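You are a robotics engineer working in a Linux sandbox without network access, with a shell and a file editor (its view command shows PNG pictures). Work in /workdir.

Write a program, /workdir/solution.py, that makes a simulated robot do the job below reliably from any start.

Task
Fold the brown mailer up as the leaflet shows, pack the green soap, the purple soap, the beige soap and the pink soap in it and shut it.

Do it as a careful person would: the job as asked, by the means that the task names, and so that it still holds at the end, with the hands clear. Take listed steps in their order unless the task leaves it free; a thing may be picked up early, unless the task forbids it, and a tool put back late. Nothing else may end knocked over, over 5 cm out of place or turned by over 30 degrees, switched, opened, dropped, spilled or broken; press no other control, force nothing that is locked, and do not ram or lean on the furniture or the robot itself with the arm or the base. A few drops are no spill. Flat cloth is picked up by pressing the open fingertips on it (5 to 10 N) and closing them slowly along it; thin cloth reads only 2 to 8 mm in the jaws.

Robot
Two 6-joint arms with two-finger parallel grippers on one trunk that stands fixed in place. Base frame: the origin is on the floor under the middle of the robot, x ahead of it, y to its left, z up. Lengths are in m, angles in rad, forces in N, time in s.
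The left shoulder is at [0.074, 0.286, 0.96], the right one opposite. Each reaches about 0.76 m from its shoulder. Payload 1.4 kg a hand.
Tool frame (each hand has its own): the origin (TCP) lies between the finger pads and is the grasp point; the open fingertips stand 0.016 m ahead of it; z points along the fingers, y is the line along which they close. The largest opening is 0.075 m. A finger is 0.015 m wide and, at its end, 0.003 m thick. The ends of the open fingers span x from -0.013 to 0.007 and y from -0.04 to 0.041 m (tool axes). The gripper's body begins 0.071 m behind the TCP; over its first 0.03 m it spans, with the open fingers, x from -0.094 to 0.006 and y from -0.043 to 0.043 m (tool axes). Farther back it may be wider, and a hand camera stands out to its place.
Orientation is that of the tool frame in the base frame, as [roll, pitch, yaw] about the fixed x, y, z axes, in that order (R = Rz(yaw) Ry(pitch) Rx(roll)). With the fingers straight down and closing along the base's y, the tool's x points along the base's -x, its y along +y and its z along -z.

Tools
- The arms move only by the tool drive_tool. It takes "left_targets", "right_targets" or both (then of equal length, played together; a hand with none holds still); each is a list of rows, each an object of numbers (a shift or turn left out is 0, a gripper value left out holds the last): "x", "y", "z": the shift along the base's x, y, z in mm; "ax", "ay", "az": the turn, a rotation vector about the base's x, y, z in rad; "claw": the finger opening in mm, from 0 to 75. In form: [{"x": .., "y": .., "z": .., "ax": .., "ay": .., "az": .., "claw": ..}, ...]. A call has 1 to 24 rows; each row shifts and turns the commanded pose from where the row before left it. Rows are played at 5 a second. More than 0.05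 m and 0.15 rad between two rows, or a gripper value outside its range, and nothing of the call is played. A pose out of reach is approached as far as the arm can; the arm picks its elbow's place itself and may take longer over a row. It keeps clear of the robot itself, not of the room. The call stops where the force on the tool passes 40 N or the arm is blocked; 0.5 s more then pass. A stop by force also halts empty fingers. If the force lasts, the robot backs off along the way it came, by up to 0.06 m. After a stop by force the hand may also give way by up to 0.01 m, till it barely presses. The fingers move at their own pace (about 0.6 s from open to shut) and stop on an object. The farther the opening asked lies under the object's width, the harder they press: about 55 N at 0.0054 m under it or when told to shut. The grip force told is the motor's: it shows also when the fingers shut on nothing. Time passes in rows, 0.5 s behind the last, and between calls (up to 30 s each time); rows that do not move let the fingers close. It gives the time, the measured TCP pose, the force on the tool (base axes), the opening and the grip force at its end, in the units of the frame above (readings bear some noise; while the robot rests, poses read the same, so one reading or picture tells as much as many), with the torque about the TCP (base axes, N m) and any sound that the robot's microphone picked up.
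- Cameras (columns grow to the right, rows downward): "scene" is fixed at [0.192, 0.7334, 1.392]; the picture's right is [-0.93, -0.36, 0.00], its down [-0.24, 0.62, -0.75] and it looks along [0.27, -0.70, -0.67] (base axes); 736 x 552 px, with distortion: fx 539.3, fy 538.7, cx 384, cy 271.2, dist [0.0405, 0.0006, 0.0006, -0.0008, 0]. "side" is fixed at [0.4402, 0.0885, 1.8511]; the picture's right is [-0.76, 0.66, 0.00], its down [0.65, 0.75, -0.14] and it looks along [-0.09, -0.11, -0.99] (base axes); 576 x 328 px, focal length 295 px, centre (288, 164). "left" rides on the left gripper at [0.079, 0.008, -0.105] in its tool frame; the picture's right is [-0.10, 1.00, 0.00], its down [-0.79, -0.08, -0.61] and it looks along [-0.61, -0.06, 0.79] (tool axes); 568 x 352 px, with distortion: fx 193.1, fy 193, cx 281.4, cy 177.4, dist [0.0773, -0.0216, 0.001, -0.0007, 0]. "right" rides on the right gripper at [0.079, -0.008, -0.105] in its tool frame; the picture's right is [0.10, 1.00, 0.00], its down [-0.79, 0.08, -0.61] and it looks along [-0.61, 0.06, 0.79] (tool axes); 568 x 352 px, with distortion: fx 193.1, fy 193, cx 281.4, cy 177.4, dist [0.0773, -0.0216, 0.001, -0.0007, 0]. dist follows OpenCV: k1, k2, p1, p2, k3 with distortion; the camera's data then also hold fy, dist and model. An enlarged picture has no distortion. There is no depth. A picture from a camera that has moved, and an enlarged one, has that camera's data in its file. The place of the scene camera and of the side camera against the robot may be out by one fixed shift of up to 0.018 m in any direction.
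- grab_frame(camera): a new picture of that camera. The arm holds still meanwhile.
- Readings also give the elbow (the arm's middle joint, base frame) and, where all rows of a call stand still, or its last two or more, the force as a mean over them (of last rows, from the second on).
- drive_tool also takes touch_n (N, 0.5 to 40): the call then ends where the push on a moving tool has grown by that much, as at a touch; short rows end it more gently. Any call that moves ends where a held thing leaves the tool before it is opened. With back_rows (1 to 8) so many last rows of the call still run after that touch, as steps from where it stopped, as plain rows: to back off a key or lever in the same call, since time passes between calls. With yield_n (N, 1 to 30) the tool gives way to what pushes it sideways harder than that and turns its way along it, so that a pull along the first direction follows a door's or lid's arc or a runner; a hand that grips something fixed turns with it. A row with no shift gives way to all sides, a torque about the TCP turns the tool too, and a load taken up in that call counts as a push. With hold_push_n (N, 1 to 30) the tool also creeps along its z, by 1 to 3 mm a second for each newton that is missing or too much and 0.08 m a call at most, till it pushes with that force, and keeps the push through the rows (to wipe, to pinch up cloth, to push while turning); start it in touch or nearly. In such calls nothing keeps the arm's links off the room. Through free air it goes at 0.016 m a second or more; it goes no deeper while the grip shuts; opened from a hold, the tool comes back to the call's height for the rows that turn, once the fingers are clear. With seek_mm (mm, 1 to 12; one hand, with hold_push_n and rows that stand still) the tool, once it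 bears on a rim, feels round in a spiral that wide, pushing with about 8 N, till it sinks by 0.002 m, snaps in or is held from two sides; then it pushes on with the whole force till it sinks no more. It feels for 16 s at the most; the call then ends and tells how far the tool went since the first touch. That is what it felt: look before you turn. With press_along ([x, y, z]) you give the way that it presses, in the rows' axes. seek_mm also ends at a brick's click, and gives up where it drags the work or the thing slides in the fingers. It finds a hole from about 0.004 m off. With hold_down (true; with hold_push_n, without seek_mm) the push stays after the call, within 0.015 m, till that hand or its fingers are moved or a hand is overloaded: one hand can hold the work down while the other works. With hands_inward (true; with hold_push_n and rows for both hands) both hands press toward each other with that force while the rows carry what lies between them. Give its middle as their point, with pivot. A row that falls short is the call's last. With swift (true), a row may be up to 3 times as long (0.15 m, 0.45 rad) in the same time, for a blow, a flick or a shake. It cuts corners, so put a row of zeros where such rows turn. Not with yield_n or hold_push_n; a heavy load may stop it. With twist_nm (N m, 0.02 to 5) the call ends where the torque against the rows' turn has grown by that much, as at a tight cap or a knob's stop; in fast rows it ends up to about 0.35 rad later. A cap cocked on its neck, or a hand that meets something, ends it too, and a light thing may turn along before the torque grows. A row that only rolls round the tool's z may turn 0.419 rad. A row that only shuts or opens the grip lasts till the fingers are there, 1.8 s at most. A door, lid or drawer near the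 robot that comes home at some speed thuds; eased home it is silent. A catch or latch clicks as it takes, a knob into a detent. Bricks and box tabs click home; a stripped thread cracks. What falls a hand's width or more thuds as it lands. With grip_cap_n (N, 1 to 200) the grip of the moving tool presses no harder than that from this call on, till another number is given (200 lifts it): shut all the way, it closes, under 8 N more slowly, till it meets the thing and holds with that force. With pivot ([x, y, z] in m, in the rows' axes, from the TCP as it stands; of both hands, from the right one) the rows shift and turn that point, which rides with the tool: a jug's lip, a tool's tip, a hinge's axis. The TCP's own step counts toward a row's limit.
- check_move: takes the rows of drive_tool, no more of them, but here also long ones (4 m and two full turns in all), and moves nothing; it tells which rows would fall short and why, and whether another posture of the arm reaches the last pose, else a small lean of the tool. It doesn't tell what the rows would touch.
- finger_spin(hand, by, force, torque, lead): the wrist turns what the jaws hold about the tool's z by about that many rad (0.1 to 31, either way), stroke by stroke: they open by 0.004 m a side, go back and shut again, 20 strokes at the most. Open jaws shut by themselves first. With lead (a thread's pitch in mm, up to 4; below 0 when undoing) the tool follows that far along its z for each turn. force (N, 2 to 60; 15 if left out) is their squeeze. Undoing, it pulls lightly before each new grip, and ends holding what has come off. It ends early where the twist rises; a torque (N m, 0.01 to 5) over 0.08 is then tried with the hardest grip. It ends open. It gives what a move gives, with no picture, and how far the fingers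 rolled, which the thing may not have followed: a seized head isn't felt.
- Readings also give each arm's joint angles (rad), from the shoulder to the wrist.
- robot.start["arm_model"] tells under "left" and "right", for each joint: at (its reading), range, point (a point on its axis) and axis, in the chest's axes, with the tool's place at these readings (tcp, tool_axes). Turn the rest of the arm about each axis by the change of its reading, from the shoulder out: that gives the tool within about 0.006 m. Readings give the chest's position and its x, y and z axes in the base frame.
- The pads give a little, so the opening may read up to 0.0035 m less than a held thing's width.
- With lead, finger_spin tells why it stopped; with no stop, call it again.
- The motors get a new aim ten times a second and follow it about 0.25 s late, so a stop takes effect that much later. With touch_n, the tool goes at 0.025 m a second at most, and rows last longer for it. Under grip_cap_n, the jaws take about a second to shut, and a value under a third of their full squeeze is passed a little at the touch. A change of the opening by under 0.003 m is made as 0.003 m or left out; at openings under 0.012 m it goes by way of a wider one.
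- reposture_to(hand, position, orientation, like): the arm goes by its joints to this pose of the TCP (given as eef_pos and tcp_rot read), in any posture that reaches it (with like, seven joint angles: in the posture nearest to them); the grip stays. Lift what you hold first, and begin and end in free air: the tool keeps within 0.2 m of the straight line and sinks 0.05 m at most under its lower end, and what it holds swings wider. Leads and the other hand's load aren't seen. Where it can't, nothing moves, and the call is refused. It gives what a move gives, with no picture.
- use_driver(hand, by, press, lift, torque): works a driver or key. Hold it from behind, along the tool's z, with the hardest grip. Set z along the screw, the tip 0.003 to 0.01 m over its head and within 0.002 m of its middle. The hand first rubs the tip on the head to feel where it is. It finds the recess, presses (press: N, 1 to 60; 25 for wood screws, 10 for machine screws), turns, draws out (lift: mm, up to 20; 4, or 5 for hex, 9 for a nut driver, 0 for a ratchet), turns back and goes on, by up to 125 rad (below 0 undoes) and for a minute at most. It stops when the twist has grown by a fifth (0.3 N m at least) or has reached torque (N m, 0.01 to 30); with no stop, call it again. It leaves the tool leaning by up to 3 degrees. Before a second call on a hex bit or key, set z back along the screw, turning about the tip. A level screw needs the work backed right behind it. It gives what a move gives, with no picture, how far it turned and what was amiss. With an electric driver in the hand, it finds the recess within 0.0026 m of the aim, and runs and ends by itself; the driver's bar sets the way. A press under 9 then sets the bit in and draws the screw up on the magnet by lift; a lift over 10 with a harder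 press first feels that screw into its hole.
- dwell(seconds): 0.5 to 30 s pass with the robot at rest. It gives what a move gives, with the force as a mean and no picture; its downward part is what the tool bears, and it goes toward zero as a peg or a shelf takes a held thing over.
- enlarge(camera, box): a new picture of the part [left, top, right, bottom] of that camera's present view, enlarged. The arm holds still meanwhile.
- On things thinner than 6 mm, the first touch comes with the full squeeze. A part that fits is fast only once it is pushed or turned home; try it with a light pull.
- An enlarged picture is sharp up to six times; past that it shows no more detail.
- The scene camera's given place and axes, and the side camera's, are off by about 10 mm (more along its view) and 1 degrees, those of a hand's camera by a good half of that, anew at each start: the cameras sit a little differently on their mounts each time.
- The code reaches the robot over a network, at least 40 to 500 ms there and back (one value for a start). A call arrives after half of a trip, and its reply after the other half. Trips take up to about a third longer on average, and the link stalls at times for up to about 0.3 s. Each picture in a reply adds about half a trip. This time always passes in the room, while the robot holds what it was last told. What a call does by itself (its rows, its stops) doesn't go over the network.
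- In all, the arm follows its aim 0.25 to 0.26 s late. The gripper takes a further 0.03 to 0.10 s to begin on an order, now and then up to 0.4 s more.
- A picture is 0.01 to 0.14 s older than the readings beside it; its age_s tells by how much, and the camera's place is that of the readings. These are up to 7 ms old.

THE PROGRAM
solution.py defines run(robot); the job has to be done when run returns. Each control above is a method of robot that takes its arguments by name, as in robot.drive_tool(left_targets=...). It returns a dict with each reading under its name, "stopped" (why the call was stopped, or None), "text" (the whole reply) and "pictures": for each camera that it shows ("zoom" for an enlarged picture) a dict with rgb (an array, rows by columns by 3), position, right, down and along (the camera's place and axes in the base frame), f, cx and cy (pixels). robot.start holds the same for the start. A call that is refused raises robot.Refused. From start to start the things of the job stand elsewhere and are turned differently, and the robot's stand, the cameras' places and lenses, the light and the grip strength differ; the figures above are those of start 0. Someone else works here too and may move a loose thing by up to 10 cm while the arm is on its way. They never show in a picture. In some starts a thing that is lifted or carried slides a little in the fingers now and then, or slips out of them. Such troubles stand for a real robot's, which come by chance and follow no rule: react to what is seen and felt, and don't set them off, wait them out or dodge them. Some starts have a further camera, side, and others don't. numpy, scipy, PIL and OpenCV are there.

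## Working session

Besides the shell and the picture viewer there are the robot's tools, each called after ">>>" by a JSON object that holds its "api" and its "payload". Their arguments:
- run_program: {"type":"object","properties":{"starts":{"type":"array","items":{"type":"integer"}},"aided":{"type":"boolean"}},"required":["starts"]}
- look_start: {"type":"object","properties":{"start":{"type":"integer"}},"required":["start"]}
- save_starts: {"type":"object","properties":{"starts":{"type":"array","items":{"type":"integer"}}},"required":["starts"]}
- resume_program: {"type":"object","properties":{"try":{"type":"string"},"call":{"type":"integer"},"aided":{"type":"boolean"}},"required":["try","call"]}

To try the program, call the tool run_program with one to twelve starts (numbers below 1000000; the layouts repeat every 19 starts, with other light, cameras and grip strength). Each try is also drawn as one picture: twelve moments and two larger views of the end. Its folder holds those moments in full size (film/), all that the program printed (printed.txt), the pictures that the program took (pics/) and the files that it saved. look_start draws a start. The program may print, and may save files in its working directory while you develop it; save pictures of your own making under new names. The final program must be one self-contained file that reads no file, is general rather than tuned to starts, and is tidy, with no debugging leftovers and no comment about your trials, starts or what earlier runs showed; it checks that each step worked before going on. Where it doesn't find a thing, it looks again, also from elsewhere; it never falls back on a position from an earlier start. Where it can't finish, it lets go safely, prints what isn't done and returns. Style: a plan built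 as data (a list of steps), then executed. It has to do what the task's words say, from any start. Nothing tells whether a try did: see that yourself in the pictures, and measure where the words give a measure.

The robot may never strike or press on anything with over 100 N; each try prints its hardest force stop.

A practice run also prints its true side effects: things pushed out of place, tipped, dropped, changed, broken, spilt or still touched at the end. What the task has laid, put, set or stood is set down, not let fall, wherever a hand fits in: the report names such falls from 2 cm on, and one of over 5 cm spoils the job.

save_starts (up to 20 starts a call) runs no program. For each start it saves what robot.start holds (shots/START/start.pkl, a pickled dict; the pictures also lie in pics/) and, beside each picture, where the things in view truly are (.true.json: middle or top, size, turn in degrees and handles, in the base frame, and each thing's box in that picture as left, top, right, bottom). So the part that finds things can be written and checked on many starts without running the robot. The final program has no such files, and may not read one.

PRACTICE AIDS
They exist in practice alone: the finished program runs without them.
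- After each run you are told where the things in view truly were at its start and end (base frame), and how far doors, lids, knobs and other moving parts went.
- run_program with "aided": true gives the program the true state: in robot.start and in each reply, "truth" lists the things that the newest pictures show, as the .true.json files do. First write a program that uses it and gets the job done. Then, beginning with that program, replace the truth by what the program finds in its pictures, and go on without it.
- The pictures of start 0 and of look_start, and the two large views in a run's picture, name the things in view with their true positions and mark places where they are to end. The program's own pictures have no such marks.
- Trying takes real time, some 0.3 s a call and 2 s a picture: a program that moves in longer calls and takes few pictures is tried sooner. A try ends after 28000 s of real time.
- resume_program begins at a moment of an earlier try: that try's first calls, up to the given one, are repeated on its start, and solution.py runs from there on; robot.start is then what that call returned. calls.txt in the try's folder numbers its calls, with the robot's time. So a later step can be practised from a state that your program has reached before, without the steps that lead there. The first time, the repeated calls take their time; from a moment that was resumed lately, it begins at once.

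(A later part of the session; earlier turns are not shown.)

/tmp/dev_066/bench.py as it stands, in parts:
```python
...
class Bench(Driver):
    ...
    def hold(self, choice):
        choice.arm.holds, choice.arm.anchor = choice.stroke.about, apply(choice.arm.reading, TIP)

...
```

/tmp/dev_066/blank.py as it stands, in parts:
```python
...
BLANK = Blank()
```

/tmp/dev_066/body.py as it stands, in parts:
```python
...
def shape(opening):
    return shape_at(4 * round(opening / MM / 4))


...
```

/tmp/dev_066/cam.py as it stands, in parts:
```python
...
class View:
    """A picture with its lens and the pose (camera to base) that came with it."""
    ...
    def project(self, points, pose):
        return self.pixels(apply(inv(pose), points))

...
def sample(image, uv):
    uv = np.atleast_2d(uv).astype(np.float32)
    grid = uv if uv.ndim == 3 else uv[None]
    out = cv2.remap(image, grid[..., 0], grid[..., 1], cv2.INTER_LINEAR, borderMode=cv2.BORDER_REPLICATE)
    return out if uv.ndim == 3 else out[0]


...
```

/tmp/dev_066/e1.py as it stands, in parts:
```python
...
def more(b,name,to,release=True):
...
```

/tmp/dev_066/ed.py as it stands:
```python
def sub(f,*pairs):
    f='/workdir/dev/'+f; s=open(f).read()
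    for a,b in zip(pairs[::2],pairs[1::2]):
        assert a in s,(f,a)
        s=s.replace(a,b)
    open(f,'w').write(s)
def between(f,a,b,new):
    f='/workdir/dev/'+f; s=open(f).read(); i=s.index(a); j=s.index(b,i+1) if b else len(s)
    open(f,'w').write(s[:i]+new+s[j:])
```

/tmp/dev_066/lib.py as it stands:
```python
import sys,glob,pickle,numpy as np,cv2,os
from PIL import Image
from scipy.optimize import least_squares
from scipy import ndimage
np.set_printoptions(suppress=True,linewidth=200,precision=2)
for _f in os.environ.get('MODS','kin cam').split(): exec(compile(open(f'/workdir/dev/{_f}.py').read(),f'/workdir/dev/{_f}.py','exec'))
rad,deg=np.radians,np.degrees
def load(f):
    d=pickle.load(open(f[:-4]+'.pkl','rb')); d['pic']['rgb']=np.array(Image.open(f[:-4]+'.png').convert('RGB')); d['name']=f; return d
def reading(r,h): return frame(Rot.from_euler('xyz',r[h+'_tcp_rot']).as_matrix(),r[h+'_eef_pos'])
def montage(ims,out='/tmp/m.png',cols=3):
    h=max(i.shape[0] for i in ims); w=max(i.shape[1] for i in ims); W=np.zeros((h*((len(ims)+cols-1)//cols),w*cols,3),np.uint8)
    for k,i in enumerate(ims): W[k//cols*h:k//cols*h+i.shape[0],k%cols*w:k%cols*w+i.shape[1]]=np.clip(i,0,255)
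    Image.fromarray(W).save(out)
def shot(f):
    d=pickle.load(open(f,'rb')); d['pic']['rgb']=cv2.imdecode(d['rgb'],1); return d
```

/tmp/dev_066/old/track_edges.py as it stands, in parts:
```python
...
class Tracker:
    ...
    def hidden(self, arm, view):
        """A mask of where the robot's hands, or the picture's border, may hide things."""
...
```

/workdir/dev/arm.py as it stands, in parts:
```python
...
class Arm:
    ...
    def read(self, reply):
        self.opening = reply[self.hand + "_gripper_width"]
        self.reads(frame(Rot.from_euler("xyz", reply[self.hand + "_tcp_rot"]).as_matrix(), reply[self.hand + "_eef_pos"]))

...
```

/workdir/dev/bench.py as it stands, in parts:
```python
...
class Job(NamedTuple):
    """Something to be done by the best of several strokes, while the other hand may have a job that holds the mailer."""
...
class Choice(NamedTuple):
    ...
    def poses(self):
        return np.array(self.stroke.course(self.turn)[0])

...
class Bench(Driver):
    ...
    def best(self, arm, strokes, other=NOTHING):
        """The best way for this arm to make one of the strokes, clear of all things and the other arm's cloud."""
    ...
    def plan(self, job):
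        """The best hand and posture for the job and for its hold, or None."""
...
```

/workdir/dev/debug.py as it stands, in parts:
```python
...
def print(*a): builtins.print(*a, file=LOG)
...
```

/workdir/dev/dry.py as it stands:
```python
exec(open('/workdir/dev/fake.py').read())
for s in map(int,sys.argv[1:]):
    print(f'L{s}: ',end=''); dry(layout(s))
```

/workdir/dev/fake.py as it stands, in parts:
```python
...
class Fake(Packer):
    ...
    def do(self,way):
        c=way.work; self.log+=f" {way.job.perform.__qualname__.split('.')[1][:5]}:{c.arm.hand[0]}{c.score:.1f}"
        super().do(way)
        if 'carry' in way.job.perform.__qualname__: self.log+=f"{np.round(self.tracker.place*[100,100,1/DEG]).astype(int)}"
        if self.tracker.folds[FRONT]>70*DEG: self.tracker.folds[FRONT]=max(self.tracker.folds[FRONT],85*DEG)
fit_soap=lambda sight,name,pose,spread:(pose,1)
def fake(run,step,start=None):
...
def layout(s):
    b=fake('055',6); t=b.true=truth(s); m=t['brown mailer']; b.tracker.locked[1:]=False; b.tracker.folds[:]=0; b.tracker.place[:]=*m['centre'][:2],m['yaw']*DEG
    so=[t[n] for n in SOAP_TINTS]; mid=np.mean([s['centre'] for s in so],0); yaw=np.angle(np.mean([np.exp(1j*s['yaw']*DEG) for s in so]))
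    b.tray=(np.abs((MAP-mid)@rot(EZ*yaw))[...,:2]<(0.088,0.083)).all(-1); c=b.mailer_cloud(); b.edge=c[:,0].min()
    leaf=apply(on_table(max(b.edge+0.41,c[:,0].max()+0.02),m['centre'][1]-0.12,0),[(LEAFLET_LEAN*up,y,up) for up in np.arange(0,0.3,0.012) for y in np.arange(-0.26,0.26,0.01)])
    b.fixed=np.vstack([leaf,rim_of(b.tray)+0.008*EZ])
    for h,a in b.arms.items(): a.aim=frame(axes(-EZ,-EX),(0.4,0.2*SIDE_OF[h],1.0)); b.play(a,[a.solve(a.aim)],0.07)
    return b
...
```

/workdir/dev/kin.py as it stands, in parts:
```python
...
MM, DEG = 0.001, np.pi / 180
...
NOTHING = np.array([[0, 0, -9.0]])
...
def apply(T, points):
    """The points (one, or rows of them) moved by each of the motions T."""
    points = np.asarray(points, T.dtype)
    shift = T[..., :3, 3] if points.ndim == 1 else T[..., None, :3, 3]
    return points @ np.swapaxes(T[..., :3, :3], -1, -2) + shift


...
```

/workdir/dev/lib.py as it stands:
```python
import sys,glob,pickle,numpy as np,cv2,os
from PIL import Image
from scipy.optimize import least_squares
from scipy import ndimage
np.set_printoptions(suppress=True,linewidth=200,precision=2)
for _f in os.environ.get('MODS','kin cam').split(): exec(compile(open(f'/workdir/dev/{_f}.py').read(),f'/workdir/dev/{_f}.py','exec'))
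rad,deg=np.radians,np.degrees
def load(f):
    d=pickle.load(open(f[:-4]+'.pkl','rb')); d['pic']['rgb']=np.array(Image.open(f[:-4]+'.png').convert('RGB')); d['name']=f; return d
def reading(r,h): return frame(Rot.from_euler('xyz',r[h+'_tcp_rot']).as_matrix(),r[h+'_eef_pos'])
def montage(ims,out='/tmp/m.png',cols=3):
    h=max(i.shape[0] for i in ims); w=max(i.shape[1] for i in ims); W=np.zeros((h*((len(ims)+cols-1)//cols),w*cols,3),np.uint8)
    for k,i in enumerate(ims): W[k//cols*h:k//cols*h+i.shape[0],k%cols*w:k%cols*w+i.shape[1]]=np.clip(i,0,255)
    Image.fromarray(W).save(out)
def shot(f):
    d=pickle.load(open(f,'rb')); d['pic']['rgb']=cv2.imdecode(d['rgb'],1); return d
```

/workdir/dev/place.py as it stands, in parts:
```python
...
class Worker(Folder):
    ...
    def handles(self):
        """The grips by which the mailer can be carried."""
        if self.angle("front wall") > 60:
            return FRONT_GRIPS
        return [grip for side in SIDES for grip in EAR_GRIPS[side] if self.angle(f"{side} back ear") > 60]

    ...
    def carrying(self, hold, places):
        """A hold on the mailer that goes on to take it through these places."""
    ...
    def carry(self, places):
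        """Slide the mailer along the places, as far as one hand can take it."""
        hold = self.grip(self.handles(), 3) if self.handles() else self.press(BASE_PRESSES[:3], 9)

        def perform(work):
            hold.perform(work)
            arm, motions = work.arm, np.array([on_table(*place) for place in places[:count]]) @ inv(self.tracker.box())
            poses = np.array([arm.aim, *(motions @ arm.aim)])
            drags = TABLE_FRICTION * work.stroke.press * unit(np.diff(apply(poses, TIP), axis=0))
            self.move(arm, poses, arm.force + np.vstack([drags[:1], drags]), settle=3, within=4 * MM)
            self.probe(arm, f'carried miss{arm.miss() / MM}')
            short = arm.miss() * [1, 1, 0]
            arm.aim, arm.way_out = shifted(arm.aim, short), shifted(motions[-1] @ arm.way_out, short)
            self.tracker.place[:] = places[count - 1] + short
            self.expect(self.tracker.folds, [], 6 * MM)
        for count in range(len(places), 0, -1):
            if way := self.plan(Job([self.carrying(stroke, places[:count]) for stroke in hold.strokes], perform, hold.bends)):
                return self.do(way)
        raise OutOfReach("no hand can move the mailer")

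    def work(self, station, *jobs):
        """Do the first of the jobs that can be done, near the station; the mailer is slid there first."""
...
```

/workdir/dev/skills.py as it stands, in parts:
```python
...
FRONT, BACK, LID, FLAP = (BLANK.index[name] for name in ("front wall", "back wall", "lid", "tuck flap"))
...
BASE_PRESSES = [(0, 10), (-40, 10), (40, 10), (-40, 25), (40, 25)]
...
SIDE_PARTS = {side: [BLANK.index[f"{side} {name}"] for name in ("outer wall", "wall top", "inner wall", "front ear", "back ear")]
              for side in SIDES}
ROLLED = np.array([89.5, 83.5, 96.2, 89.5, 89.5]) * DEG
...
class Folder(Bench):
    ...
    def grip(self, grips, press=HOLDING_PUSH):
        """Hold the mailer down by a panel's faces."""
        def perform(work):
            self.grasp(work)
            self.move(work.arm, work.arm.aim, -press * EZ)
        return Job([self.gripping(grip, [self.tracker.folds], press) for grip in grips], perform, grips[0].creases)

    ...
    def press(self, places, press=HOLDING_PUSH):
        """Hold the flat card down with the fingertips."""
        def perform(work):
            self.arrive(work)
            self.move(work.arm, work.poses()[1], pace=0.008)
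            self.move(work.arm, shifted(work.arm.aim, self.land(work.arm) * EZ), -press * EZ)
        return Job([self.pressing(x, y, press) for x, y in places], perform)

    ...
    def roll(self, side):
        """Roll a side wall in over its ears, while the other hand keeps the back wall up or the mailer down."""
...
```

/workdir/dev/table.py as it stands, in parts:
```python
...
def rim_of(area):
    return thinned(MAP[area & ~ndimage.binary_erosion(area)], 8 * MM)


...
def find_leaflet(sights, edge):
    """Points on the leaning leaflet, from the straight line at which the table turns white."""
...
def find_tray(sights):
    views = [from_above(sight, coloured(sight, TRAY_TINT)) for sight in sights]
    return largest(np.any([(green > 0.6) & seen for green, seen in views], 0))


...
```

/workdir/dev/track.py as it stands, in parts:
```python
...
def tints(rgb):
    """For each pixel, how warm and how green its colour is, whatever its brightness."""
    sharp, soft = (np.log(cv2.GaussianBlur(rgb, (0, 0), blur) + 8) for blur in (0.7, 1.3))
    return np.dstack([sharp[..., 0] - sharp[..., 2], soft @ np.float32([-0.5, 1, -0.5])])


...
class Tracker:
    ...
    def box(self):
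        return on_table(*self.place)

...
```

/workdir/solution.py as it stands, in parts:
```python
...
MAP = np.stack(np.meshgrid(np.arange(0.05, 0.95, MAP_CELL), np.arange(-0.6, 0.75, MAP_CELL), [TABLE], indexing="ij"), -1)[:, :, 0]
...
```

```bash
cd /workdir; cat dev/track.py dev/table.py dev/cam.py
```

```text
# ---------------------------------------------------------------- finding the cameras, the hands and the mailer

def edge_search(image, uv, normals, reach, blur, hidden=None):
    """Along each normal, within reach pixels: where the image falls most steeply, and by how much."""
    most = np.ceil(np.max(reach)) + 1
    steps = np.arange(-most, most + 0.1, 0.5 if most < 10 else 1)
    grid = uv[:, None] + steps[:, None] * normals[:, None]
    fall = -np.gradient(sample(cv2.GaussianBlur(image, (0, 0), blur), grid), steps, axis=1) * (blur + 0.6)
    away = steps / np.reshape(reach, (-1, 1))
    fall *= np.where(np.abs(away) <= 1, 1 - 0.4 * away ** 2, 0)
    if hidden is not None:
        fall *= sample(hidden, grid) < 0.1
    return peak(fall, steps)


def picture_normals(view, camera, points, tangents, outward):
    """The points' pixels, and there the unit normals of their edges, on the outward side."""
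    uv = view.project(points, camera)
    along = view.project(points + tangents * MM, camera) - uv
    normals = unit(along[:, ::-1] * [1, -1])
    return uv, normals * np.sign((normals * (view.project(points + outward * MM, camera) - uv)).sum(1))[:, None]


def find_mount(nominal, shots):
    """The hand camera's pose in its tool frame, from the fingers' outlines in pictures at several openings."""
    z = np.r_[np.linspace(-36, 10, 24), 15]
    is_tip = np.tile(z > 14, 2)
    side, z = np.repeat([1, -1], len(z)), np.tile(z, 2)
    thickness = np.interp(z, PAD_Z, PAD_THICKNESS) * np.where(is_tip, 0.5, 1)
    mount, spread = nominal, np.array([0.005, 0.005, 0.01, 0.008, 0.008, 0.008])
    for reach in (22, 14, 8, 5, 4, 3, 3):
        seen = []
        for view, opening in shots:
            points = np.column_stack([6 + 0 * z, side * (opening / MM / 2 + thickness), z]) * MM
            slope = (np.interp(z + 1, PAD_Z, PAD_THICKNESS) - thickness) * side
            uv, normals = picture_normals(view, mount, points, np.column_stack([0 * z, slope, 1 + 0 * z]), side[:, None] * EY)
            normals[is_tip] = unit(uv[is_tip] - view.project(points[is_tip] - [0, 0, 2 * MM], mount))
            darkness = -np.minimum(view.rgb.max(2), 2 * np.median(view.rgb[-25:, 200:360].max(2)) + 60)
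            offset, strength = edge_search(darkness, uv, normals, np.where(is_tip, 2 * reach, reach), 0.7)
            good = (strength > 6) & (~is_tip | (reach < 10))
            seen.append((view, points[good], (uv + offset[:, None] * normals)[good], normals[good] * (1 + is_tip[good, None])))

        def misfit(d):
            off = [((view.project(p, nudge(nominal, d)) - uv) * n).sum(1) / (0.12 * reach) for view, p, uv, n in seen]
            return np.concatenate(off + [d / spread])
        begin = np.r_[(inv(nominal) @ mount)[:3, 3], rotvec((inv(nominal) @ mount)[:3, :3])]
        fit = least_squares(misfit, begin, loss="soft_l1" if reach > 6 else "cauchy", x_scale=0.003)
        mount = nudge(nominal, fit.x)
    return mount, np.sum(np.abs(fit.fun[:-6]) < 2.5) / len(z) / len(shots)


def tints(rgb):
    """For each pixel, how warm and how green its colour is, whatever its brightness."""
    sharp, soft = (np.log(cv2.GaussianBlur(rgb, (0, 0), blur) + 8) for blur in (0.7, 1.3))
    return np.dstack([sharp[..., 0] - sharp[..., 2], soft @ np.float32([-0.5, 1, -0.5])])


class Sight:
    """A hand camera's picture, sorted into card, other things, and what the robot itself may hide."""

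    def __init__(self, arm, view, other):
        self.arm, self.q, self.view, self.tints = arm, arm.q + arm.give(arm.q, arm.order), view, tints(view.rgb)
        self.brown = view.rgb[..., 0] - view.rgb[..., 2]
        self.hidden = np.ones_like(self.brown)
        self.hidden[3:-3, 3:-3] = 0
        own = np.vstack([shape(arm.opening).skin, apply(arm.load.held @ frame(rot(-EZ * arm.load.turn)), SOAP_SKIN) if arm.load else NOTHING])
        points = np.vstack([apply(arm.pose(), own[own[:, 2] > -0.095]), arm_cloud(other, other.pose()[None], other.opening)])
        local = apply(inv(self.camera()), points)
        for uv, depth in zip(view.pixels(local), local[:, 2]):
            if depth > 0.02:
                cv2.circle(self.hidden, (round(uv[0]), round(uv[1])), round(2 + 0.008 * view.focal[0] / depth), 1, -1)
        self.card_tint = self.warmest() if arm.card_tint is None else arm.card_tint
        warmer, greener = np.moveaxis(self.tints - np.float32(self.card_tint), -1, 0)
        self.card = np.clip(1.5 + warmer / 0.28, 0, 1) * (np.abs(greener) < 0.11)

    def warmest(self):
        """The tint of the warm patches on the table, before it is known where the card lies."""
        tint, seen = from_above(self, self.tints)
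        tint = tint[seen & (np.abs(MAP[..., :2] - (0.45, 0.15)) < (0.25, 0.4)).all(-1)]
        return np.median(tint[tint[:, 0] >= min(np.quantile(tint[:, 0], 0.2) + 0.33, tint[:, 0].max())], 0)

    def camera(self, errors=None):
        return self.arm.placed(self.q, errors) @ self.arm.mount

    def silhouette(self, frames, scale, camera=None):
        """The part of the picture, at this scale, that the mailer would fill."""
        local = inv(self.camera() if camera is None else camera) @ frames
        T = local[BLANK.rim_owner]
        points = turned(T[:, :3, :3], BLANK.rim) + T[:, :3, 3]
        mask = np.zeros((self.view.size[::-1] * scale).astype(int), np.uint8)
        for face in (-HALF_CARD, HALF_CARD) if scale > 1 else (0,):
            p = points + face * T[:, :3, 2]
            uv = np.round(((self.view.pixels(p) + 0.5) * scale - 0.5) * 16).astype(np.int32)
            for rim, ahead in zip(np.split(uv, BLANK.rim_ends), np.split(p[:, 2] > 0.015, BLANK.rim_ends)):
                if ahead.sum() > 2:
                    cv2.fillPoly(mask, [rim[ahead]], 1, shift=4)
        return mask

    def gains(self, frames):
        """At half the scale, what it speaks for a model that it covers each pixel."""
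        _, blobs = cv2.connectedComponents((self.card > 0.5).astype(np.uint8))
        own = np.isin(blobs, blobs[self.silhouette(frames, 1) > 0])
        gain = (self.card * (1 + 0.8 * own) - 1) * (1 - self.hidden)
        return 4 * cv2.resize(gain.astype(np.float32), None, fx=0.5, fy=0.5, interpolation=cv2.INTER_AREA)


class Tracker:
    """A Kalman filter over the errors of both arms, the mailer's place and its folds, fed with its silhouettes."""

    MAILER, PLACE, FOLDS = slice(2 * ERRORS, None), slice(2 * ERRORS, 2 * ERRORS + 3), slice(2 * ERRORS + 3, None)

    def __init__(self, arms):
        self.arms = arms
        self.state = np.r_[ERROR_MEAN, ERROR_MEAN, np.zeros(3 + len(BLANK.names))]
        self.cov = np.diag(np.r_[ERROR_SPREAD, ERROR_SPREAD, 0.03, 0.03, 0.1, np.zeros(len(BLANK.names))] ** 2)
        self.slots = {hand: np.arange(ERRORS) + i * ERRORS for i, hand in enumerate(HANDS)}
        self.last = {hand: arm.q for hand, arm in arms.items()}
        self.locked = np.arange(len(BLANK.names)) == 0
        self.adopt(self.state)

    def adopt(self, state):
        self.state, self.place, self.folds = state, state[self.PLACE], state[self.FOLDS]
        for hand, arm in self.arms.items():
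            arm.errors = state[self.slots[hand][0]:self.slots[hand][-1] + 1]

    def box(self):
        return on_table(*self.place)

    def frames(self, folds=None):
        return BLANK.frames(self.box(), self.folds if folds is None else folds)

    def doubt(self, slid=0, creases=(), by=8 * DEG):
        """Allow for the mailer having slid and turned, and for these creases having changed."""
        spread = np.zeros(len(self.state))
        spread[self.PLACE] = slid, slid, 10 * slid
        spread[self.FOLDS][list(creases)] = by
        spread[self.FOLDS][self.locked] = 0
        self.cov = self.cov + np.diag(spread ** 2)

    def lock(self, creases, angles):
        """These creases can't move any more."""
        self.folds[creases], self.locked[creases] = angles, True
        slots = self.FOLDS.start + np.array(creases)
        self.cov[slots], self.cov[:, slots] = 0, 0

    def age(self, arm):
        """What was left over of an arm's error fades as its posture changes."""
        kept = np.exp(-0.05 - norm(arm.q - self.last[arm.hand]) / 0.6)
        slots, self.last[arm.hand] = self.slots[arm.hand][LEFTOVER], arm.q
        self.state[slots] *= kept
        self.cov[slots] *= kept
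        self.cov[:, slots] *= kept
        self.cov[slots, slots] += (1 - kept ** 2) * ERROR_SPREAD[LEFTOVER] ** 2

    def search(self, sights, swung):
        """Shift the mailer and swing its creases till it covers the card in the pictures.
        What is far from what was expected needs the more evidence, the surer that was."""
        expected, spread = self.state[self.MAILER].copy(), np.sqrt(np.abs(np.diag(self.cov)[self.MAILER]))
        spread = np.maximum(spread, np.r_[5 * MM, 5 * MM, np.full(len(spread) - 2, 2 * DEG)])
        seen = [(sight, sight.camera(), sight.gains(self.frames())) for sight in sights]
        wide, loose = ([], []) if swung is None else ([i for i in swung if not self.locked[i]], np.nonzero(~self.locked)[0])

        def worth(x):
            frames = BLANK.frames(on_table(*x[:3]), x[3:])
            covered = sum(gain[sight.silhouette(frames, 0.5, camera) > 0].sum() for sight, camera, gain in seen)
            return covered - 45 * np.log1p(((x - expected) / spread) ** 2).sum()
        best, most = expected, worth(expected)
        for step, creases, swings in ((16, [], ()), (6, wide, np.arange(0, 170, 14)), (3, loose, (-8, -4, 4, 8)), (1.5, loose, (-3, 3))):
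            for _ in range(4):
                begun = best
                for i in [0, 1, 2] + [3 + crease for crease in creases]:
                    values = best[i] + step * np.array([-3, -2, -1, 1, 2, 3]) * (MM if i < 2 else 0.5 * DEG)
                    for value in values if i < 3 else np.array(swings) * DEG + best[i] * (step < 6):
                        tried = np.where(np.arange(len(best)) == i, value, best)
                        if (found := worth(tried)) > most:
                            best, most = tried, found
                if np.all(best[:3] == begun[:3]):
                    break
        jumps = np.r_[np.zeros(2 * ERRORS), np.minimum(np.abs(best - expected), 3 * spread)]
        self.state[self.MAILER], self.cov = best, self.cov + np.diag(jumps ** 2)

    def outline(self, sight):
        """The mailer's outline as the camera should see it: pixels, normals, and how each moves with the state."""
        arm, view, camera, frames = sight.arm, sight.view, sight.camera(), self.frames()
        own = np.tile(np.nonzero(~BLANK.at_root)[0], 2)
        owner = BLANK.owner[own]
        R = frames[owner, :3, :3]
        points, along = turned(R, BLANK.points[own]) + frames[owner, :3, 3], turned(R, np.cross(BLANK.normals[own], EZ))
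        aside = np.cross(along, unit(camera[:3, 3] - points)) * np.repeat([1, -1], len(own) // 2)[:, None]
        broadside, aside = norm(aside), unit(aside)
        faces = R[:, :, 2] * np.sign((R[:, :, 2] * aside).sum(1))[:, None]
        points = points + HALF_CARD * np.where((BLANK.beyond[own] < 0)[:, None], faces, aside)
        uv, normals = picture_normals(view, camera, points, along, aside)
        mask = sight.silhouette(frames, 2).astype(np.float32)
        keep = view.holds(uv) & (sample(sight.hidden, uv) < 0.1) & (broadside > 0.35)
        for beyond in (0.9, 2, 3.5):
            keep &= sample(mask, 2 * (uv + beyond * normals) + 0.5) < 0.5
        points, uv, normals, owner = points[keep], uv[keep], normals[keep], owner[keep]
        slope = np.column_stack([((view.project(points + 1e-5 * e, camera) - uv) * normals).sum(1) / 1e-5 for e in np.eye(3)])
        lines = np.hstack([slope, np.cross(points, slope)])
        H = np.zeros((len(points), len(self.state)))
        for slot, change in zip(self.slots[arm.hand], np.eye(ERRORS) * 1e-5):
            motion = sight.camera(arm.errors + change) @ inv(camera)
            H[:, slot] = -lines @ np.r_[motion[:3, 3], rotvec(motion[:3, :3])] / 1e-5
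        H[:, self.PLACE] = np.column_stack([slope[:, :2], lines @ np.r_[np.cross(frames[0, :3, 3], EZ), EZ]])
        hinges, ways = BLANK.hinges(frames)
        H[:, self.FOLDS] = lines @ np.hstack([np.cross(hinges, ways), ways]).T * BLANK.carries.T[owner]
        return uv, normals, H

    def fit(self, sights):
        """Suit the state to the outlines in the pictures; gives the share of them that is found where it should be."""
        prior, prior_cov = self.state.copy(), self.cov
        for most in (20, 12, 8, 5, 3, 3):
            rows = []
            for sight in sights:
                uv, normals, H = self.outline(sight)
                if len(uv):
                    reach = np.minimum(most, 3 + 3 * np.sqrt(np.abs(((H @ prior_cov) * H).sum(1))))
                    image = sight.brown if most < 5 else 20 * sight.card
                    offset, strength = edge_search(image, uv, normals, reach, 0.7 + most / 30, sight.hidden)
                    inner, outer = (sample(sight.card, uv + (offset + k)[:, None] * normals) for k in (-1.5, 3))
                    rows.append((H, offset, reach, (strength > 2.5) & (inner > 0.3) & (outer < 0.5)))
            if not rows:
                return 0.5
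            H, offset, reach, found = map(np.concatenate, zip(*rows))
            wanted, change, noise = offset + H @ (self.state - prior), self.state - prior, 0.2 + reach / 8
            for slack in (3, 2, 1, 1):
                weights = found / (1 + ((wanted - H @ change) / noise / slack) ** 2) ** 2 / (3 * noise) ** 2
                cov = np.linalg.solve(np.eye(len(prior)) + prior_cov @ (H.T * weights) @ H, prior_cov)
                change = cov @ (H.T * weights) @ wanted
            self.adopt(prior + change)
        self.cov = (cov + cov.T) / 2
        return (np.sum(found & (np.abs(wanted - H @ change) < 1.3)) + 5) / (len(found) + 10)

    def update(self, sights, swung=None):
        """Take in pictures, after these creases may have swung; tells whether the mailer was made out in them."""
        for sight in sights:
            self.age(sight.arm)
        state, cov = self.state.copy(), self.cov
        self.search(sights, swung)
        self.share = self.fit(sights)
        if self.share < 0.7:
            self.adopt(state)
            self.cov = cov
            return False
        for sight in sights:
            inside = cv2.erode(sight.silhouette(self.frames(), 1), np.ones((5, 5))) > sight.hidden
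            if sight.arm.card_tint is None and inside.sum() > 500:
                sight.arm.card_tint = np.median(sight.tints[inside], 0)
        return True


# ---------------------------------------------------------------- finding the things on the table

MAP_CELL = 5 * MM
MAP = np.stack(np.meshgrid(np.arange(0.05, 0.95, MAP_CELL), np.arange(-0.6, 0.75, MAP_CELL), [TABLE], indexing="ij"), -1)[:, :, 0]
LEAFLET_REACH, LEAFLET_LEAN = 0.21, 0.45
SOAP = np.array([52, 40, 20]) * MM
SOAP_BAND, ON_TRAY = 28 * MM, TABLE + 14 * MM
WHITE, TRAY_TINT = np.array([-0.37, 0]), np.array([-0.07, 0.12])
SOAP_TINTS = {"green soap": (0.18, 0.38), "purple soap": (-0.25, -0.29), "beige soap": (0.25, 0), "pink soap": (0.37, -0.27)}
PALENESS = (0.45, 0.2)
ANYWHERE, NEARBY, IN_HAND = np.array([[16, 16, 0, 0, 0, 900], [8, 8, 3, 0, 0, 100], [2, 7, 7, 200, 30, 30]]) * 1e-3


def box_skin(size, pitch):
    """Points on a box's faces, and the faces' normals there."""
    ticks = [(np.arange(count) + 0.5) / count - 0.5 for count in np.round(size / pitch).astype(int)]
    faces = [(np.stack(np.meshgrid(*ticks[:i], [side / 2], *ticks[i + 1:]), -1).reshape(-1, 3) * size, side * np.eye(3)[i])
             for i in range(3) for side in (1, -1)]
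    return np.vstack([points for points, _ in faces]), np.vstack([normal + 0 * points for points, normal in faces])


SOAP_SKIN, SOAP_NORMALS = box_skin(SOAP, 4 * MM)


def from_above(sight, image):
    """A picture as it would lie on the table, and which cells of that map are in view."""
    uv = sight.view.project(MAP.reshape(-1, 3), sight.camera()).reshape(*MAP.shape[:2], 2)
    return sample(image, uv), sample(sight.hidden, uv) < 0.1


def largest(mask):
    """The cells of the convex hull round the mask's largest patch."""
    count, patches, stats, _ = cv2.connectedComponentsWithStats(cv2.morphologyEx(mask.astype(np.uint8), cv2.MORPH_OPEN, np.ones((2, 2))))
    hull = np.zeros(mask.shape, np.uint8)
    if count > 1:
        cells = np.argwhere(patches == 1 + stats[1:, cv2.CC_STAT_AREA].argmax())
        cv2.fillConvexPoly(hull, cv2.convexHull(np.int32(cells[:, ::-1])), 1)
    return hull > 0


def rim_of(area):
    return thinned(MAP[area & ~ndimage.binary_erosion(area)], 8 * MM)


def best_cover(gain, inside, yaws):
    """The place (x, y, yaw) at which a shape, told by the points inside it, covers most gain on the map."""
    around = np.stack(np.meshgrid(*[np.arange(-56, 57) * MAP_CELL] * 2, [0], indexing="ij"), -1)[:, :, 0]
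    found = []
    for yaw in yaws:
        covered = cv2.filter2D(np.float32(gain), -1, np.float32(inside(around @ rot(EZ * yaw))), borderType=cv2.BORDER_CONSTANT)
        found.append((covered.max(), *MAP.reshape(-1, 3)[covered.argmax(), :2], yaw))
    return max(found)[1:]


def find_blank(sights):
    gain = sum((2 * card - 1) * seen for card, seen in (from_above(sight, sight.card) for sight in sights))
    return best_cover(gain, lambda points: BLANK.panel_at(points) >= 0, np.arange(-270, 90, 4) * DEG)


def find_leaflet(sights, edge):
    """Points on the leaning leaflet, from the straight line at which the table turns white."""
    gain = 0
    for light, seen in (from_above(sight, np.log(sight.view.rgb + 8)) for sight in sights):
        rise = (np.roll(light, -1, 0) - np.roll(light, 1, 0)).min(-1)
        gain += np.clip(rise, 0, 0.2) * ndimage.binary_erosion(seen) * (np.abs(MAP[..., 0] - edge - 0.42) < 0.13)
    foot = best_cover(gain, lambda points: (np.abs(points[..., :2]) < (5 * MM, LEAFLET_REACH)).all(-1), np.arange(-36, 37, 2) * DEG)
    along = np.arange(-LEAFLET_REACH - 0.05, LEAFLET_REACH + 0.05, 0.01)
    return apply(on_table(*foot), [(LEAFLET_LEAN * up, y, up) for up in np.arange(0, 0.3, 0.012) for y in along])


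def find_tray(sights):
    views = [from_above(sight, coloured(sight, TRAY_TINT)) for sight in sights]
    return largest(np.any([(green > 0.6) & seen for green, seen in views], 0))


def coloured(sight, tint, least=0.37):
    """How far each pixel has at least this share of the tint, which is reckoned from white."""
    way = unit(tint)
    along, aside = np.moveaxis((sight.tints - sight.card_tint - WHITE) @ [[way[0], -way[1]], [way[1], way[0]]], -1, 0)
    return np.float32(np.clip(0.5 + np.minimum((along / norm(tint) - least) / 0.2, (0.05 + 0.35 * along - np.abs(aside)) / 0.04), 0, 1))


def fit_soap(sight, name, pose, spread):
    """The pose near this one in which the soap's coloured ends and white band suit the picture, and how well they do."""
    part = np.digitize(SOAP_SKIN[:, 0], [-SOAP_BAND / 2, SOAP_BAND / 2]) - 1
    for least in PALENESS:
        gain = (2 * coloured(sight, SOAP_TINTS[name], least) - 1) * (1 - sight.hidden)
        random, best = np.random.default_rng(0), np.zeros(6)
        for scale in (1, 0.6, 0.4, 0.25, 0.15, 0.1, 0.05):
            tried = best + random.normal(size=(int(100 + 400 * scale), 6)) * spread * scale
            tried[0] = best
            T = np.float32(inv(sight.camera()) @ pose @ frame(rot(tried[:, 3:]), tried[:, :3]))
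            points = apply(T, SOAP_SKIN)
            area = np.maximum(-(apply(frame(T[:, :3, :3]), SOAP_NORMALS) * points).sum(-1), 0) / np.maximum(points[..., 2], 0.02) ** 3
            suits = area * sample(gain, sight.view.pixels(points)) * np.where(part, 1, -0.7)
            i = np.argmax(suits.sum(1) / area.sum(1).mean() - 0.01 * ((tried / np.maximum(spread, 1e-9)) ** 2).sum(1))
            best = tried[i]
        one, band, other = np.bincount(part + 1, suits[i]) / np.maximum(np.bincount(part + 1, area[i]), 1e-9)
        if min(one, other) > 0.3 and band > -0.1:
            return nudge(pose, best), one + band + other + least
    return None, 0


def find_soap(sight, name, known):
    """The soap's pose by this picture, or None: where it was known to be, else at one of the patches of its colour."""
    if known is not None and (pose := fit_soap(sight, name, known, NEARBY)[0]) is not None:
        return pose
    patches = coloured(sight, SOAP_TINTS[name], 0.3) * (1 - sight.hidden) > 0.7
    _, _, stats, middles = cv2.connectedComponentsWithStats(np.uint8(patches))
    places = sight.view.on_level(middles, ON_TRAY, sight.camera())
    areas = stats[:, cv2.CC_STAT_AREA] * (norm(places - sight.camera()[:3, 3]) / sight.view.focal[0]) ** 2
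    seeds = np.nonzero((areas > 1e-4) & (areas < 6e-3) & (norm(places - sight.camera()[:3, 3]) < 0.5))[0]
    found = [fit_soap(sight, name, frame(p=places[i]), ANYWHERE) for i in seeds[np.argsort(np.abs(np.log(areas[seeds] / 1e-3)))][:6]]
    return max(found, key=lambda fit: fit[1], default=(None, 0))[0]


# ---------------------------------------------------------------- pictures

class View:
    """A picture with its lens and the pose (camera to base) that came with it."""

    def __init__(self, picture):
        self.rgb = np.asarray(picture["rgb"])[..., :3].astype(np.float32)
        self.size = np.array(self.rgb.shape[1::-1])
        self.focal = np.array([picture["f"], picture.get("fy", picture["f"])])
        self.centre = np.array([picture["cx"], picture["cy"]])
        self.dist = np.asarray(picture.get("dist", np.zeros(5)), float)
        turn = Rot.from_matrix(np.column_stack([picture[k] for k in ("right", "down", "along")])).as_matrix()
        self.pose = frame(turn, picture["position"])

    def pixels(self, p):
        """Pixels of points given in the camera's axes; those that it can't see land far outside."""
        k1, k2, p1, p2, k3 = self.dist
        depth = np.maximum(p[..., 2], 1e-4)
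        x, y = p[..., 0] / depth, p[..., 1] / depth
        r2 = np.minimum(x * x + y * y, 3.2)
        gain = 1 + r2 * (k1 + r2 * (k2 + r2 * k3))
        u = x * gain + 2 * p1 * x * y + p2 * (r2 + 2 * x * x)
        v = y * gain + 2 * p2 * x * y + p1 * (r2 + 2 * y * y)
        return np.clip(np.stack([u, v], -1), -20, 20) * self.focal + self.centre

    def project(self, points, pose):
        return self.pixels(apply(inv(pose), points))

    def on_level(self, uv, z, pose):
        """Where the rays through these pixels meet the level plane at height z."""
        K = np.array([[self.focal[0], 0, self.centre[0]], [0, self.focal[1], self.centre[1]], [0, 0, 1]])
        xy = cv2.undistortPoints(np.asarray(uv, float).reshape(-1, 1, 2), K, self.dist)[:, 0]
        ways = np.column_stack([xy, np.ones(len(xy))]) @ pose[:3, :3].T
        return pose[:3, 3] + ways * ((z - pose[2, 3]) / np.minimum(ways[:, 2:], -1e-6))

    def holds(self, uv, border=2):
        return np.all((uv >= border) & (uv <= self.size - 1 - border), -1)


def sample(image, uv):
    uv = np.atleast_2d(uv).astype(np.float32)
    grid = uv if uv.ndim == 3 else uv[None]
    out = cv2.remap(image, grid[..., 0], grid[..., 1], cv2.INTER_LINEAR, borderMode=cv2.BORDER_REPLICATE)
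    return out if uv.ndim == 3 else out[0]


def nudge(T, d):
    """T shifted by d[:3] and turned by d[3:] in its own axes."""
    return T @ frame(rot(d[3:6]), d[:3])


def peak(score, steps):
    """For each row of score, the place of its highest value between the steps, and that value."""
    i = np.clip(score.argmax(1), 1, score.shape[1] - 2)
    a, b, c = (np.take_along_axis(score, (i + k)[:, None], 1)[:, 0] for k in (-1, 0, 1))
    part = np.clip(0.5 * (a - c) / np.minimum(a - 2 * b + c, -1e-9), -1, 1)
    return steps[i] + part * (steps[1] - steps[0]), b
```

```bash
cd /workdir; python3 - <<'E'
import sys; sys.path.insert(0,'dev')
from ed import *
sub('fake.py',"fit_soap=lambda sight,name,pose,spread:(pose,1)","import lib; lib.fit_soap=lambda sight,name,pose,spread:(pose,1)")
sub('place.py','''        hold = self.grip(self.handles(), 3) if self.handles() else self.press(BASE_PRESSES[:3], 9)

        def perform(work):
            hold.perform(work)
''','''        def perform(work):
            hold.perform(work)
''','''        for count in range(len(places), 0, -1):
            if way := self.plan(Job([self.carrying(stroke, places[:count]) for stroke in hold.strokes], perform, hold.bends)):
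                return self.do(way)
''','''        for hold in [self.grip(self.handles(), 3)] * bool(self.handles()) + [self.press(BASE_PRESSES[:3], 9)]:
            for count in range(len(places), 0, -1):
                if way := self.plan(Job([self.carrying(stroke, places[:count]) for stroke in hold.strokes], perform, hold.bends)):
                    return self.do(way)
''')
E
cat dev/maps.py; (time timeout 550 python3 dev/dry.py 11 > /tmp/d1.txt 2>&1) 2>&1 | grep real & (timeout 550 python3 dev/dry.py 0 > /tmp/d2.txt 2>&1); wait; cat /tmp/d1.txt /tmp/d2.txt
```

```text
exec(open('/workdir/dev/fake.py').read())
def stage(b,k):
    f=b.tracker.folds; f[:]=0
    def S(n,a): f[BLANK.index[n]]=a*DEG
    seq=[('front wall',82),('right back ear',17),('right back ear',78),('left back ear',17),('left back ear',78),('back wall',33),('right front ear',70),('left front ear',70),('right outer wall',44),'right',('left outer wall',44),'left',('right wing',90),('left wing',90),('tuck flap',18),('tuck flap',62),('lid',48)]
    for s in seq[:k]:
        if isinstance(s,str): f[SIDE_PARTS[s]]=ROLLED; f[[FRONT,BACK]]=90*DEG
        else: S(*s)
    s=seq[k] if k<len(seq) else ('lid',90)
    if isinstance(s,str): return 'roll '+s,lambda: b.roll(s)
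    n=s[0]; m={('tuck flap',18):'kink',('tuck flap',62):'flap',('lid',48):'lid',('lid',90):'tuck'}.get(s) or ('_'.join(n.split()[1:]) if n.split()[0] in SIDES else n.replace(' ','_'))
    return f'{n} {s[1]}',lambda: getattr(b,m)(n)
if __name__=='__main__':
  b=layout(11); b.fixed=NOTHING; b.tray=None
  XS,YS,AS=(0.31,0.36,0.41,0.46,0.51),(0.35,0.25,0.15,0.05),(-130,-110,-90,-70,-50,-30)
  for k in map(int,sys.argv[1:]):
    name,job=stage(b,k); t0=time.time(); o=''
    for x in XS[::-1]:
        o+=f'{x} '
        for a in AS:
            for y in YS:
                b.tracker.place[:]=x,y,a*DEG; w=b.plan(job()); o+='.' if w is None else w.work.arm.hand[0]
            o+=' '
        o+='\n'
    print(f'[{k}] {name} ({time.time()-t0:.0f}s)\n'+o,end='',flush=True)
real	0m54.954s
L11: 1 pinch:l2.3 bend:l3.1 | 2 | 3 carry:r3.0[ 37   7 -89] pinch:l2.4 bend:r3.8 | 4 pinch:l2.7 bend:l3.8 | 5 twist:l-0.3 twist:l1.8 | 6 bend:r3.8 | 7 bend:l4.1 | 8 carry:r3.0[ 41   9 -89] bend:r2.6 | 9 roll:r2.8 | 10 bend:l3.3 | 11 roll:l2.8 | 12 carry:l2.9[ 41   7 -49] take:r2.8 | 13 take:r2.8 | 14 take:r3.0 | 15 take:r3.0 | 16 carry:l3.0[ 41   5 -89] bend:r3.6 bend:r4.1 bend:r4.1 bend:r4.1 bend:r4.1 (13s) | FAILED folding the right wing [ 41.3   5.4 -89. ]
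L0: 1 pinch:l2.8 bend:r2.1 | 2 | 3 carry:l3.0[ 34   8 -64] pinch:l2.6 bend:r3.5 | 4 pinch:l2.5 bend:l3.6 | 5 twist:l-1.7 twist:r0.5 twist:r1.6 twist:r2.0 twist:r2.0 | FAILED folding the back wall [ 33.9   8.4 -64. ]
```

```bash
cd /workdir; cat > dev/maps.py <<'E'
exec(open('/workdir/dev/fake.py').read())
SEQ=[('front wall',82),('right back ear',78),('left back ear',78),('back wall',33),('right front ear',70),('left front ear',70),('right outer wall',44),'right',('left outer wall',44),'left',('right wing',90),('left wing',90),('tuck flap',18),('tuck flap',62),('lid',48)]
def stage(b,k,**more):
    f=b.tracker.folds; f[:]=0
    for s in SEQ[:k]+[(n.replace('_',' '),a) for n,a in more.items()]:
        if isinstance(s,str): f[SIDE_PARTS[s]]=ROLLED; f[[FRONT,BACK]]=90*DEG
        else: f[BLANK.index[s[0]]]=s[1]*DEG
XS,YS,AS=(0.33,0.37,0.41,0.46,0.51),(0.25,0.15,0.05),(-130,-110,-90,-70,-50,-30)
def fmap(b,job,name='',XS=XS,YS=YS,AS=AS):
    t0=time.time(); o=''
    for x in XS[::-1]:
        o+=f'{x} '
        for a in AS:
            for y in YS:
                b.tracker.place[:]=x,y,a*DEG; w=b.plan(job()); o+='.' if w is None else w.work.arm.hand[0]
            o+=' '
        o+='\n'
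    print(f'{name} ({time.time()-t0:.0f}s) y{YS} yaw{AS}\n'+o,end='',flush=True)
def bare():
    b=layout(11); b.fixed=NOTHING; b.tray=None; return b
E
cat > /tmp/a.py <<'E'
exec(open('/workdir/dev/maps.py').read())
b=bare()
for a in map(int,sys.argv[1:]):
    stage(b,7,back_wall=a); fmap(b,lambda:b.roll('right'),f'roll right from {a}')
E
python3 /tmp/a.py 18 29 > /tmp/d1.txt 2>&1 & python3 /tmp/a.py 42 > /tmp/d2.txt 2>&1; wait; cat /tmp/d1.txt /tmp/d2.txt
```

```text
roll right from 18 (37s) y(0.25, 0.15, 0.05) yaw(-130, -110, -90, -70, -50, -30)
0.51 ... ... ... ... ... ... 
0.46 ... ... ... ... .r. ... 
0.41 ... ... ... .rr ... ... 
0.37 ... ... ... ... ... ... 
0.33 ... ... ... ... ... ... 
roll right from 29 (36s) y(0.25, 0.15, 0.05) yaw(-130, -110, -90, -70, -50, -30)
0.51 ... ... ... ... .rr ... 
0.46 ... ... ... rrr rrr ... 
0.41 ... ... rrr .rr ... ... 
0.37 ... ... ... ... ... ... 
0.33 ... ... ... ... ... ... 
roll right from 42 (41s) y(0.25, 0.15, 0.05) yaw(-130, -110, -90, -70, -50, -30)
0.51 ... ... ... .rr .rr ... 
0.46 ... ... .rr rrr rrr ... 
0.41 ... ... rrr .rr ... ... 
0.37 ... ... ... ... ... ... 
0.33 ... ... ... ... ... ... 
```

```bash
cd /workdir; cat > /tmp/a.py <<'E'
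exec(open('/workdir/dev/maps.py').read())
b=bare(); stage(b,7,back_wall=42)
for p in ((0.37,0.1,-90),(0.37,0.1,-70),(0.41,0.1,-110)):
    b.tracker.place[:]=p[0],p[1],p[2]*DEG; j=b.roll('right'); print(p); why(b,j.strokes[:1]); why(b,j.hold.strokes[:1])
    h=b.best(b.arms['left'],j.hold.strokes)
    if h: print('hold z',h.poses()[[1,-1],:3,2],'x',h.poses()[-1,:3,0])
for s in range(19):
    b=layout(s); f=b.fixed; print(s,'edge %.2f leaflet x %.2f y %.2f..%.2f'%(b.edge,f[0,0],f[0,1],f[51,1]),'tray',(MAP[b.tray].mean(0)[:2]*100).astype(int), end=' ;')
E
python3 /tmp/a.py
```

```text
(0.37, 0.1, -90)
[0. 0.] n38 | l reach9 +trunk7 clear5 best2.8 both4 [3.4 4.3 5.  3.3 3.2 3.3 3.3 3.2 3.1 3.2 3.2 3.2 2.8] | r reach12 +trunk10 clear3 best2.8 both2 [3.4 4.3 5.  3.3 3.2 3.3 3.3 3.2 3.1 3.2 3.2 2.9 2.8]
[0. 0.] n46 | l reach10 +trunk4 clear1 best1.5 both0 [2.1 0.  0.  0. ] | r reach0 +trunk0 clear1 best1.5 both0
(0.37, 0.1, -70)
[0. 0.] n38 | l reach12 +trunk12 clear5 best2.8 both3 [3.4 4.8 5.  3.3 3.2 3.3 3.3 3.2 3.1 3.2 3.2 3.2 2.8] | r reach11 +trunk11 clear3 best2.2 both3 [3.3 5.  5.  4.4 4.3 4.4 4.4 4.4 4.4 4.3 3.6 2.6 2.2]
[0. 0.] n46 | l reach15 +trunk1 clear1 best1.5 both0 [ 0.  -3.5 -3.1 -2.9] | r reach0 +trunk0 clear1 best1.5 both0
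(0.41, 0.1, -110)
[0. 0.] n38 | l reach10 +trunk6 clear2 best2.1 both1 [2.9 3.3 4.3 2.2 2.1 2.2 2.2 2.1 2.1 2.1 2.1 2.1 2.1] | r reach22 +trunk15 clear2 best2.1 both1 [2.9 3.3 4.3 2.2 2.1 2.2 2.2 2.1 2.1 2.1 2.1 2.1 2.1]
[0. 0.] n46 | l reach8 +trunk8 clear1 best1.5 both1 [5.  1.5 1.5 1.5] | r reach0 +trunk0 clear1 best1.5 both0
hold z [[-0.  -0.2 -1. ]
 [ 0.7 -0.4 -0.6]] x [-0.5  0.3 -0.8]
0 edge 0.20 leaflet x 0.62 y -0.18..0.33 tray [ 47 -21] ;1 edge 0.24 leaflet x 0.66 y -0.26..0.25 tray [ 48 -16] ;2 edge 0.21 leaflet x 0.64 y -0.24..0.27 tray [ 35 -28] ;3 edge 0.33 leaflet x 0.75 y -0.12..0.39 tray [45 -7] ;4 edge 0.19 leaflet x 0.61 y -0.20..0.31 tray [ 41 -14] ;5 edge 0.32 leaflet x 0.73 y -0.20..0.31 tray [ 47 -14] ;6 edge 0.37 leaflet x 0.78 y 0.00..0.51 tray [52 -8] ;7 edge 0.16 leaflet x 0.58 y -0.12..0.39 tray [41 -3] ;8 edge 0.30 leaflet x 0.72 y -0.25..0.26 tray [ 53 -19] ;9 edge 0.33 leaflet x 0.75 y -0.13..0.38 tray [ 46 -19] ;10 edge 0.28 leaflet x 0.70 y -0.14..0.37 tray [ 48 -15] ;11 edge 0.24 leaflet x 0.66 y -0.23..0.28 tray [ 37 -25] ;12 edge 0.19 leaflet x 0.62 y -0.30..0.21 tray [ 36 -31] ;13 edge 0.37 leaflet x 0.78 y -0.11..0.40 tray [58 -5] ;14 edge 0.18 leaflet x 0.60 y -0.17..0.34 tray [ 32 -10] ;15 edge 0.34 leaflet x 0.77 y -0.12..0.39 tray [ 51 -17] ;16 edge 0.26 leaflet x 0.68 y -0.21..0.30 tray [ 48 -18] ;17 edge 0.34 leaflet x 0.76 y -0.16..0.35 tray [ 46 -19] ;18 edge 0.29 leaflet x 0.71 y -0.12..0.39 tray [57 -4] ;
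```

```bash
cd /workdir; ls shots/7 shots/7/pics; cat > /tmp/a.py <<'E'
exec(open('/workdir/dev/fake.py').read())
class SS:
    def __init__(s,pic): s.view=View(pic); s.hidden=np.ones(s.view.rgb.shape[:2],np.float32); s.hidden[3:-3,3:-3]=0; s.tints=tints(s.view.rgb)
    def camera(s): return s.view.pose
ims=[]; out={}
for k in range(19):
    b=layout(k); st=pickle.load(open(f'shots/{k}/start.pkl','rb')); ss=[SS(st['pictures'][c]) for c in ('scene',)]
    s=ss[0]; s.card_tint=np.median(sample(s.tints,s.view.project(apply(b.tracker.box(),BLANK.face),s.camera())),0)
    leaf=find_leaflet(ss,b.edge); tray=find_tray(ss)
    im=s.view.rgb.astype(np.uint8).copy()
    for p,c in ((leaf[:52],(255,0,0)),(rim_of(b.tray),(0,0,255))):
        for uv in s.view.project(p,s.camera()): cv2.circle(im,(int(uv[0]),int(uv[1])),2,c,-1)
    ims.append(cv2.resize(im[100:520,130:690],None,fx=0.55,fy=0.55,interpolation=cv2.INTER_AREA)); out[k]=leaf
    print(k,np.round(leaf[[5,46],:2]*100).astype(int).tolist(),end='; ')
pickle.dump(out,open('dev/leaflets.pkl','wb')); montage(ims,cols=5)
E
python3 /tmp/a.py
```

```text
shots/7:
pics
start.pkl

shots/7/pics:
000_left.json
000_left.png
000_left.true.json
000_right.json
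000_right.png
000_right.true.json
000_scene.json
000_scene.png
000_scene.true.json
000_side.json
000_side.png
000_side.true.json
0 [[64, -17], [66, 24]]; 1 [[60, -6], [69, 35]]; 2 [[62, -14], [61, 27]]; 3 [[69, -1], [76, 39]]; 4 [[55, -9], [67, 30]]; 5 [[66, -10], [76, 30]]; 6 [[67, 5], [75, 45]]; 7 [[59, 3], [60, 43]]; 8 [[69, -13], [74, 27]]; 9 [[71, -3], [69, 38]]; 10 [[68, 5], [71, 46]]; 11 [[59, -19], [65, 21]]; 12 [[67, -22], [66, 19]]; 13 [[79, 4], [76, 44]]; 14 [[54, 7], [65, 47]]; 15 [[75, -5], [77, 35]]; 16 [[64, -3], [74, 37]]; 17 [[70, -4], [78, 36]]; 18 [[73, 3], [75, 44]]; 
```

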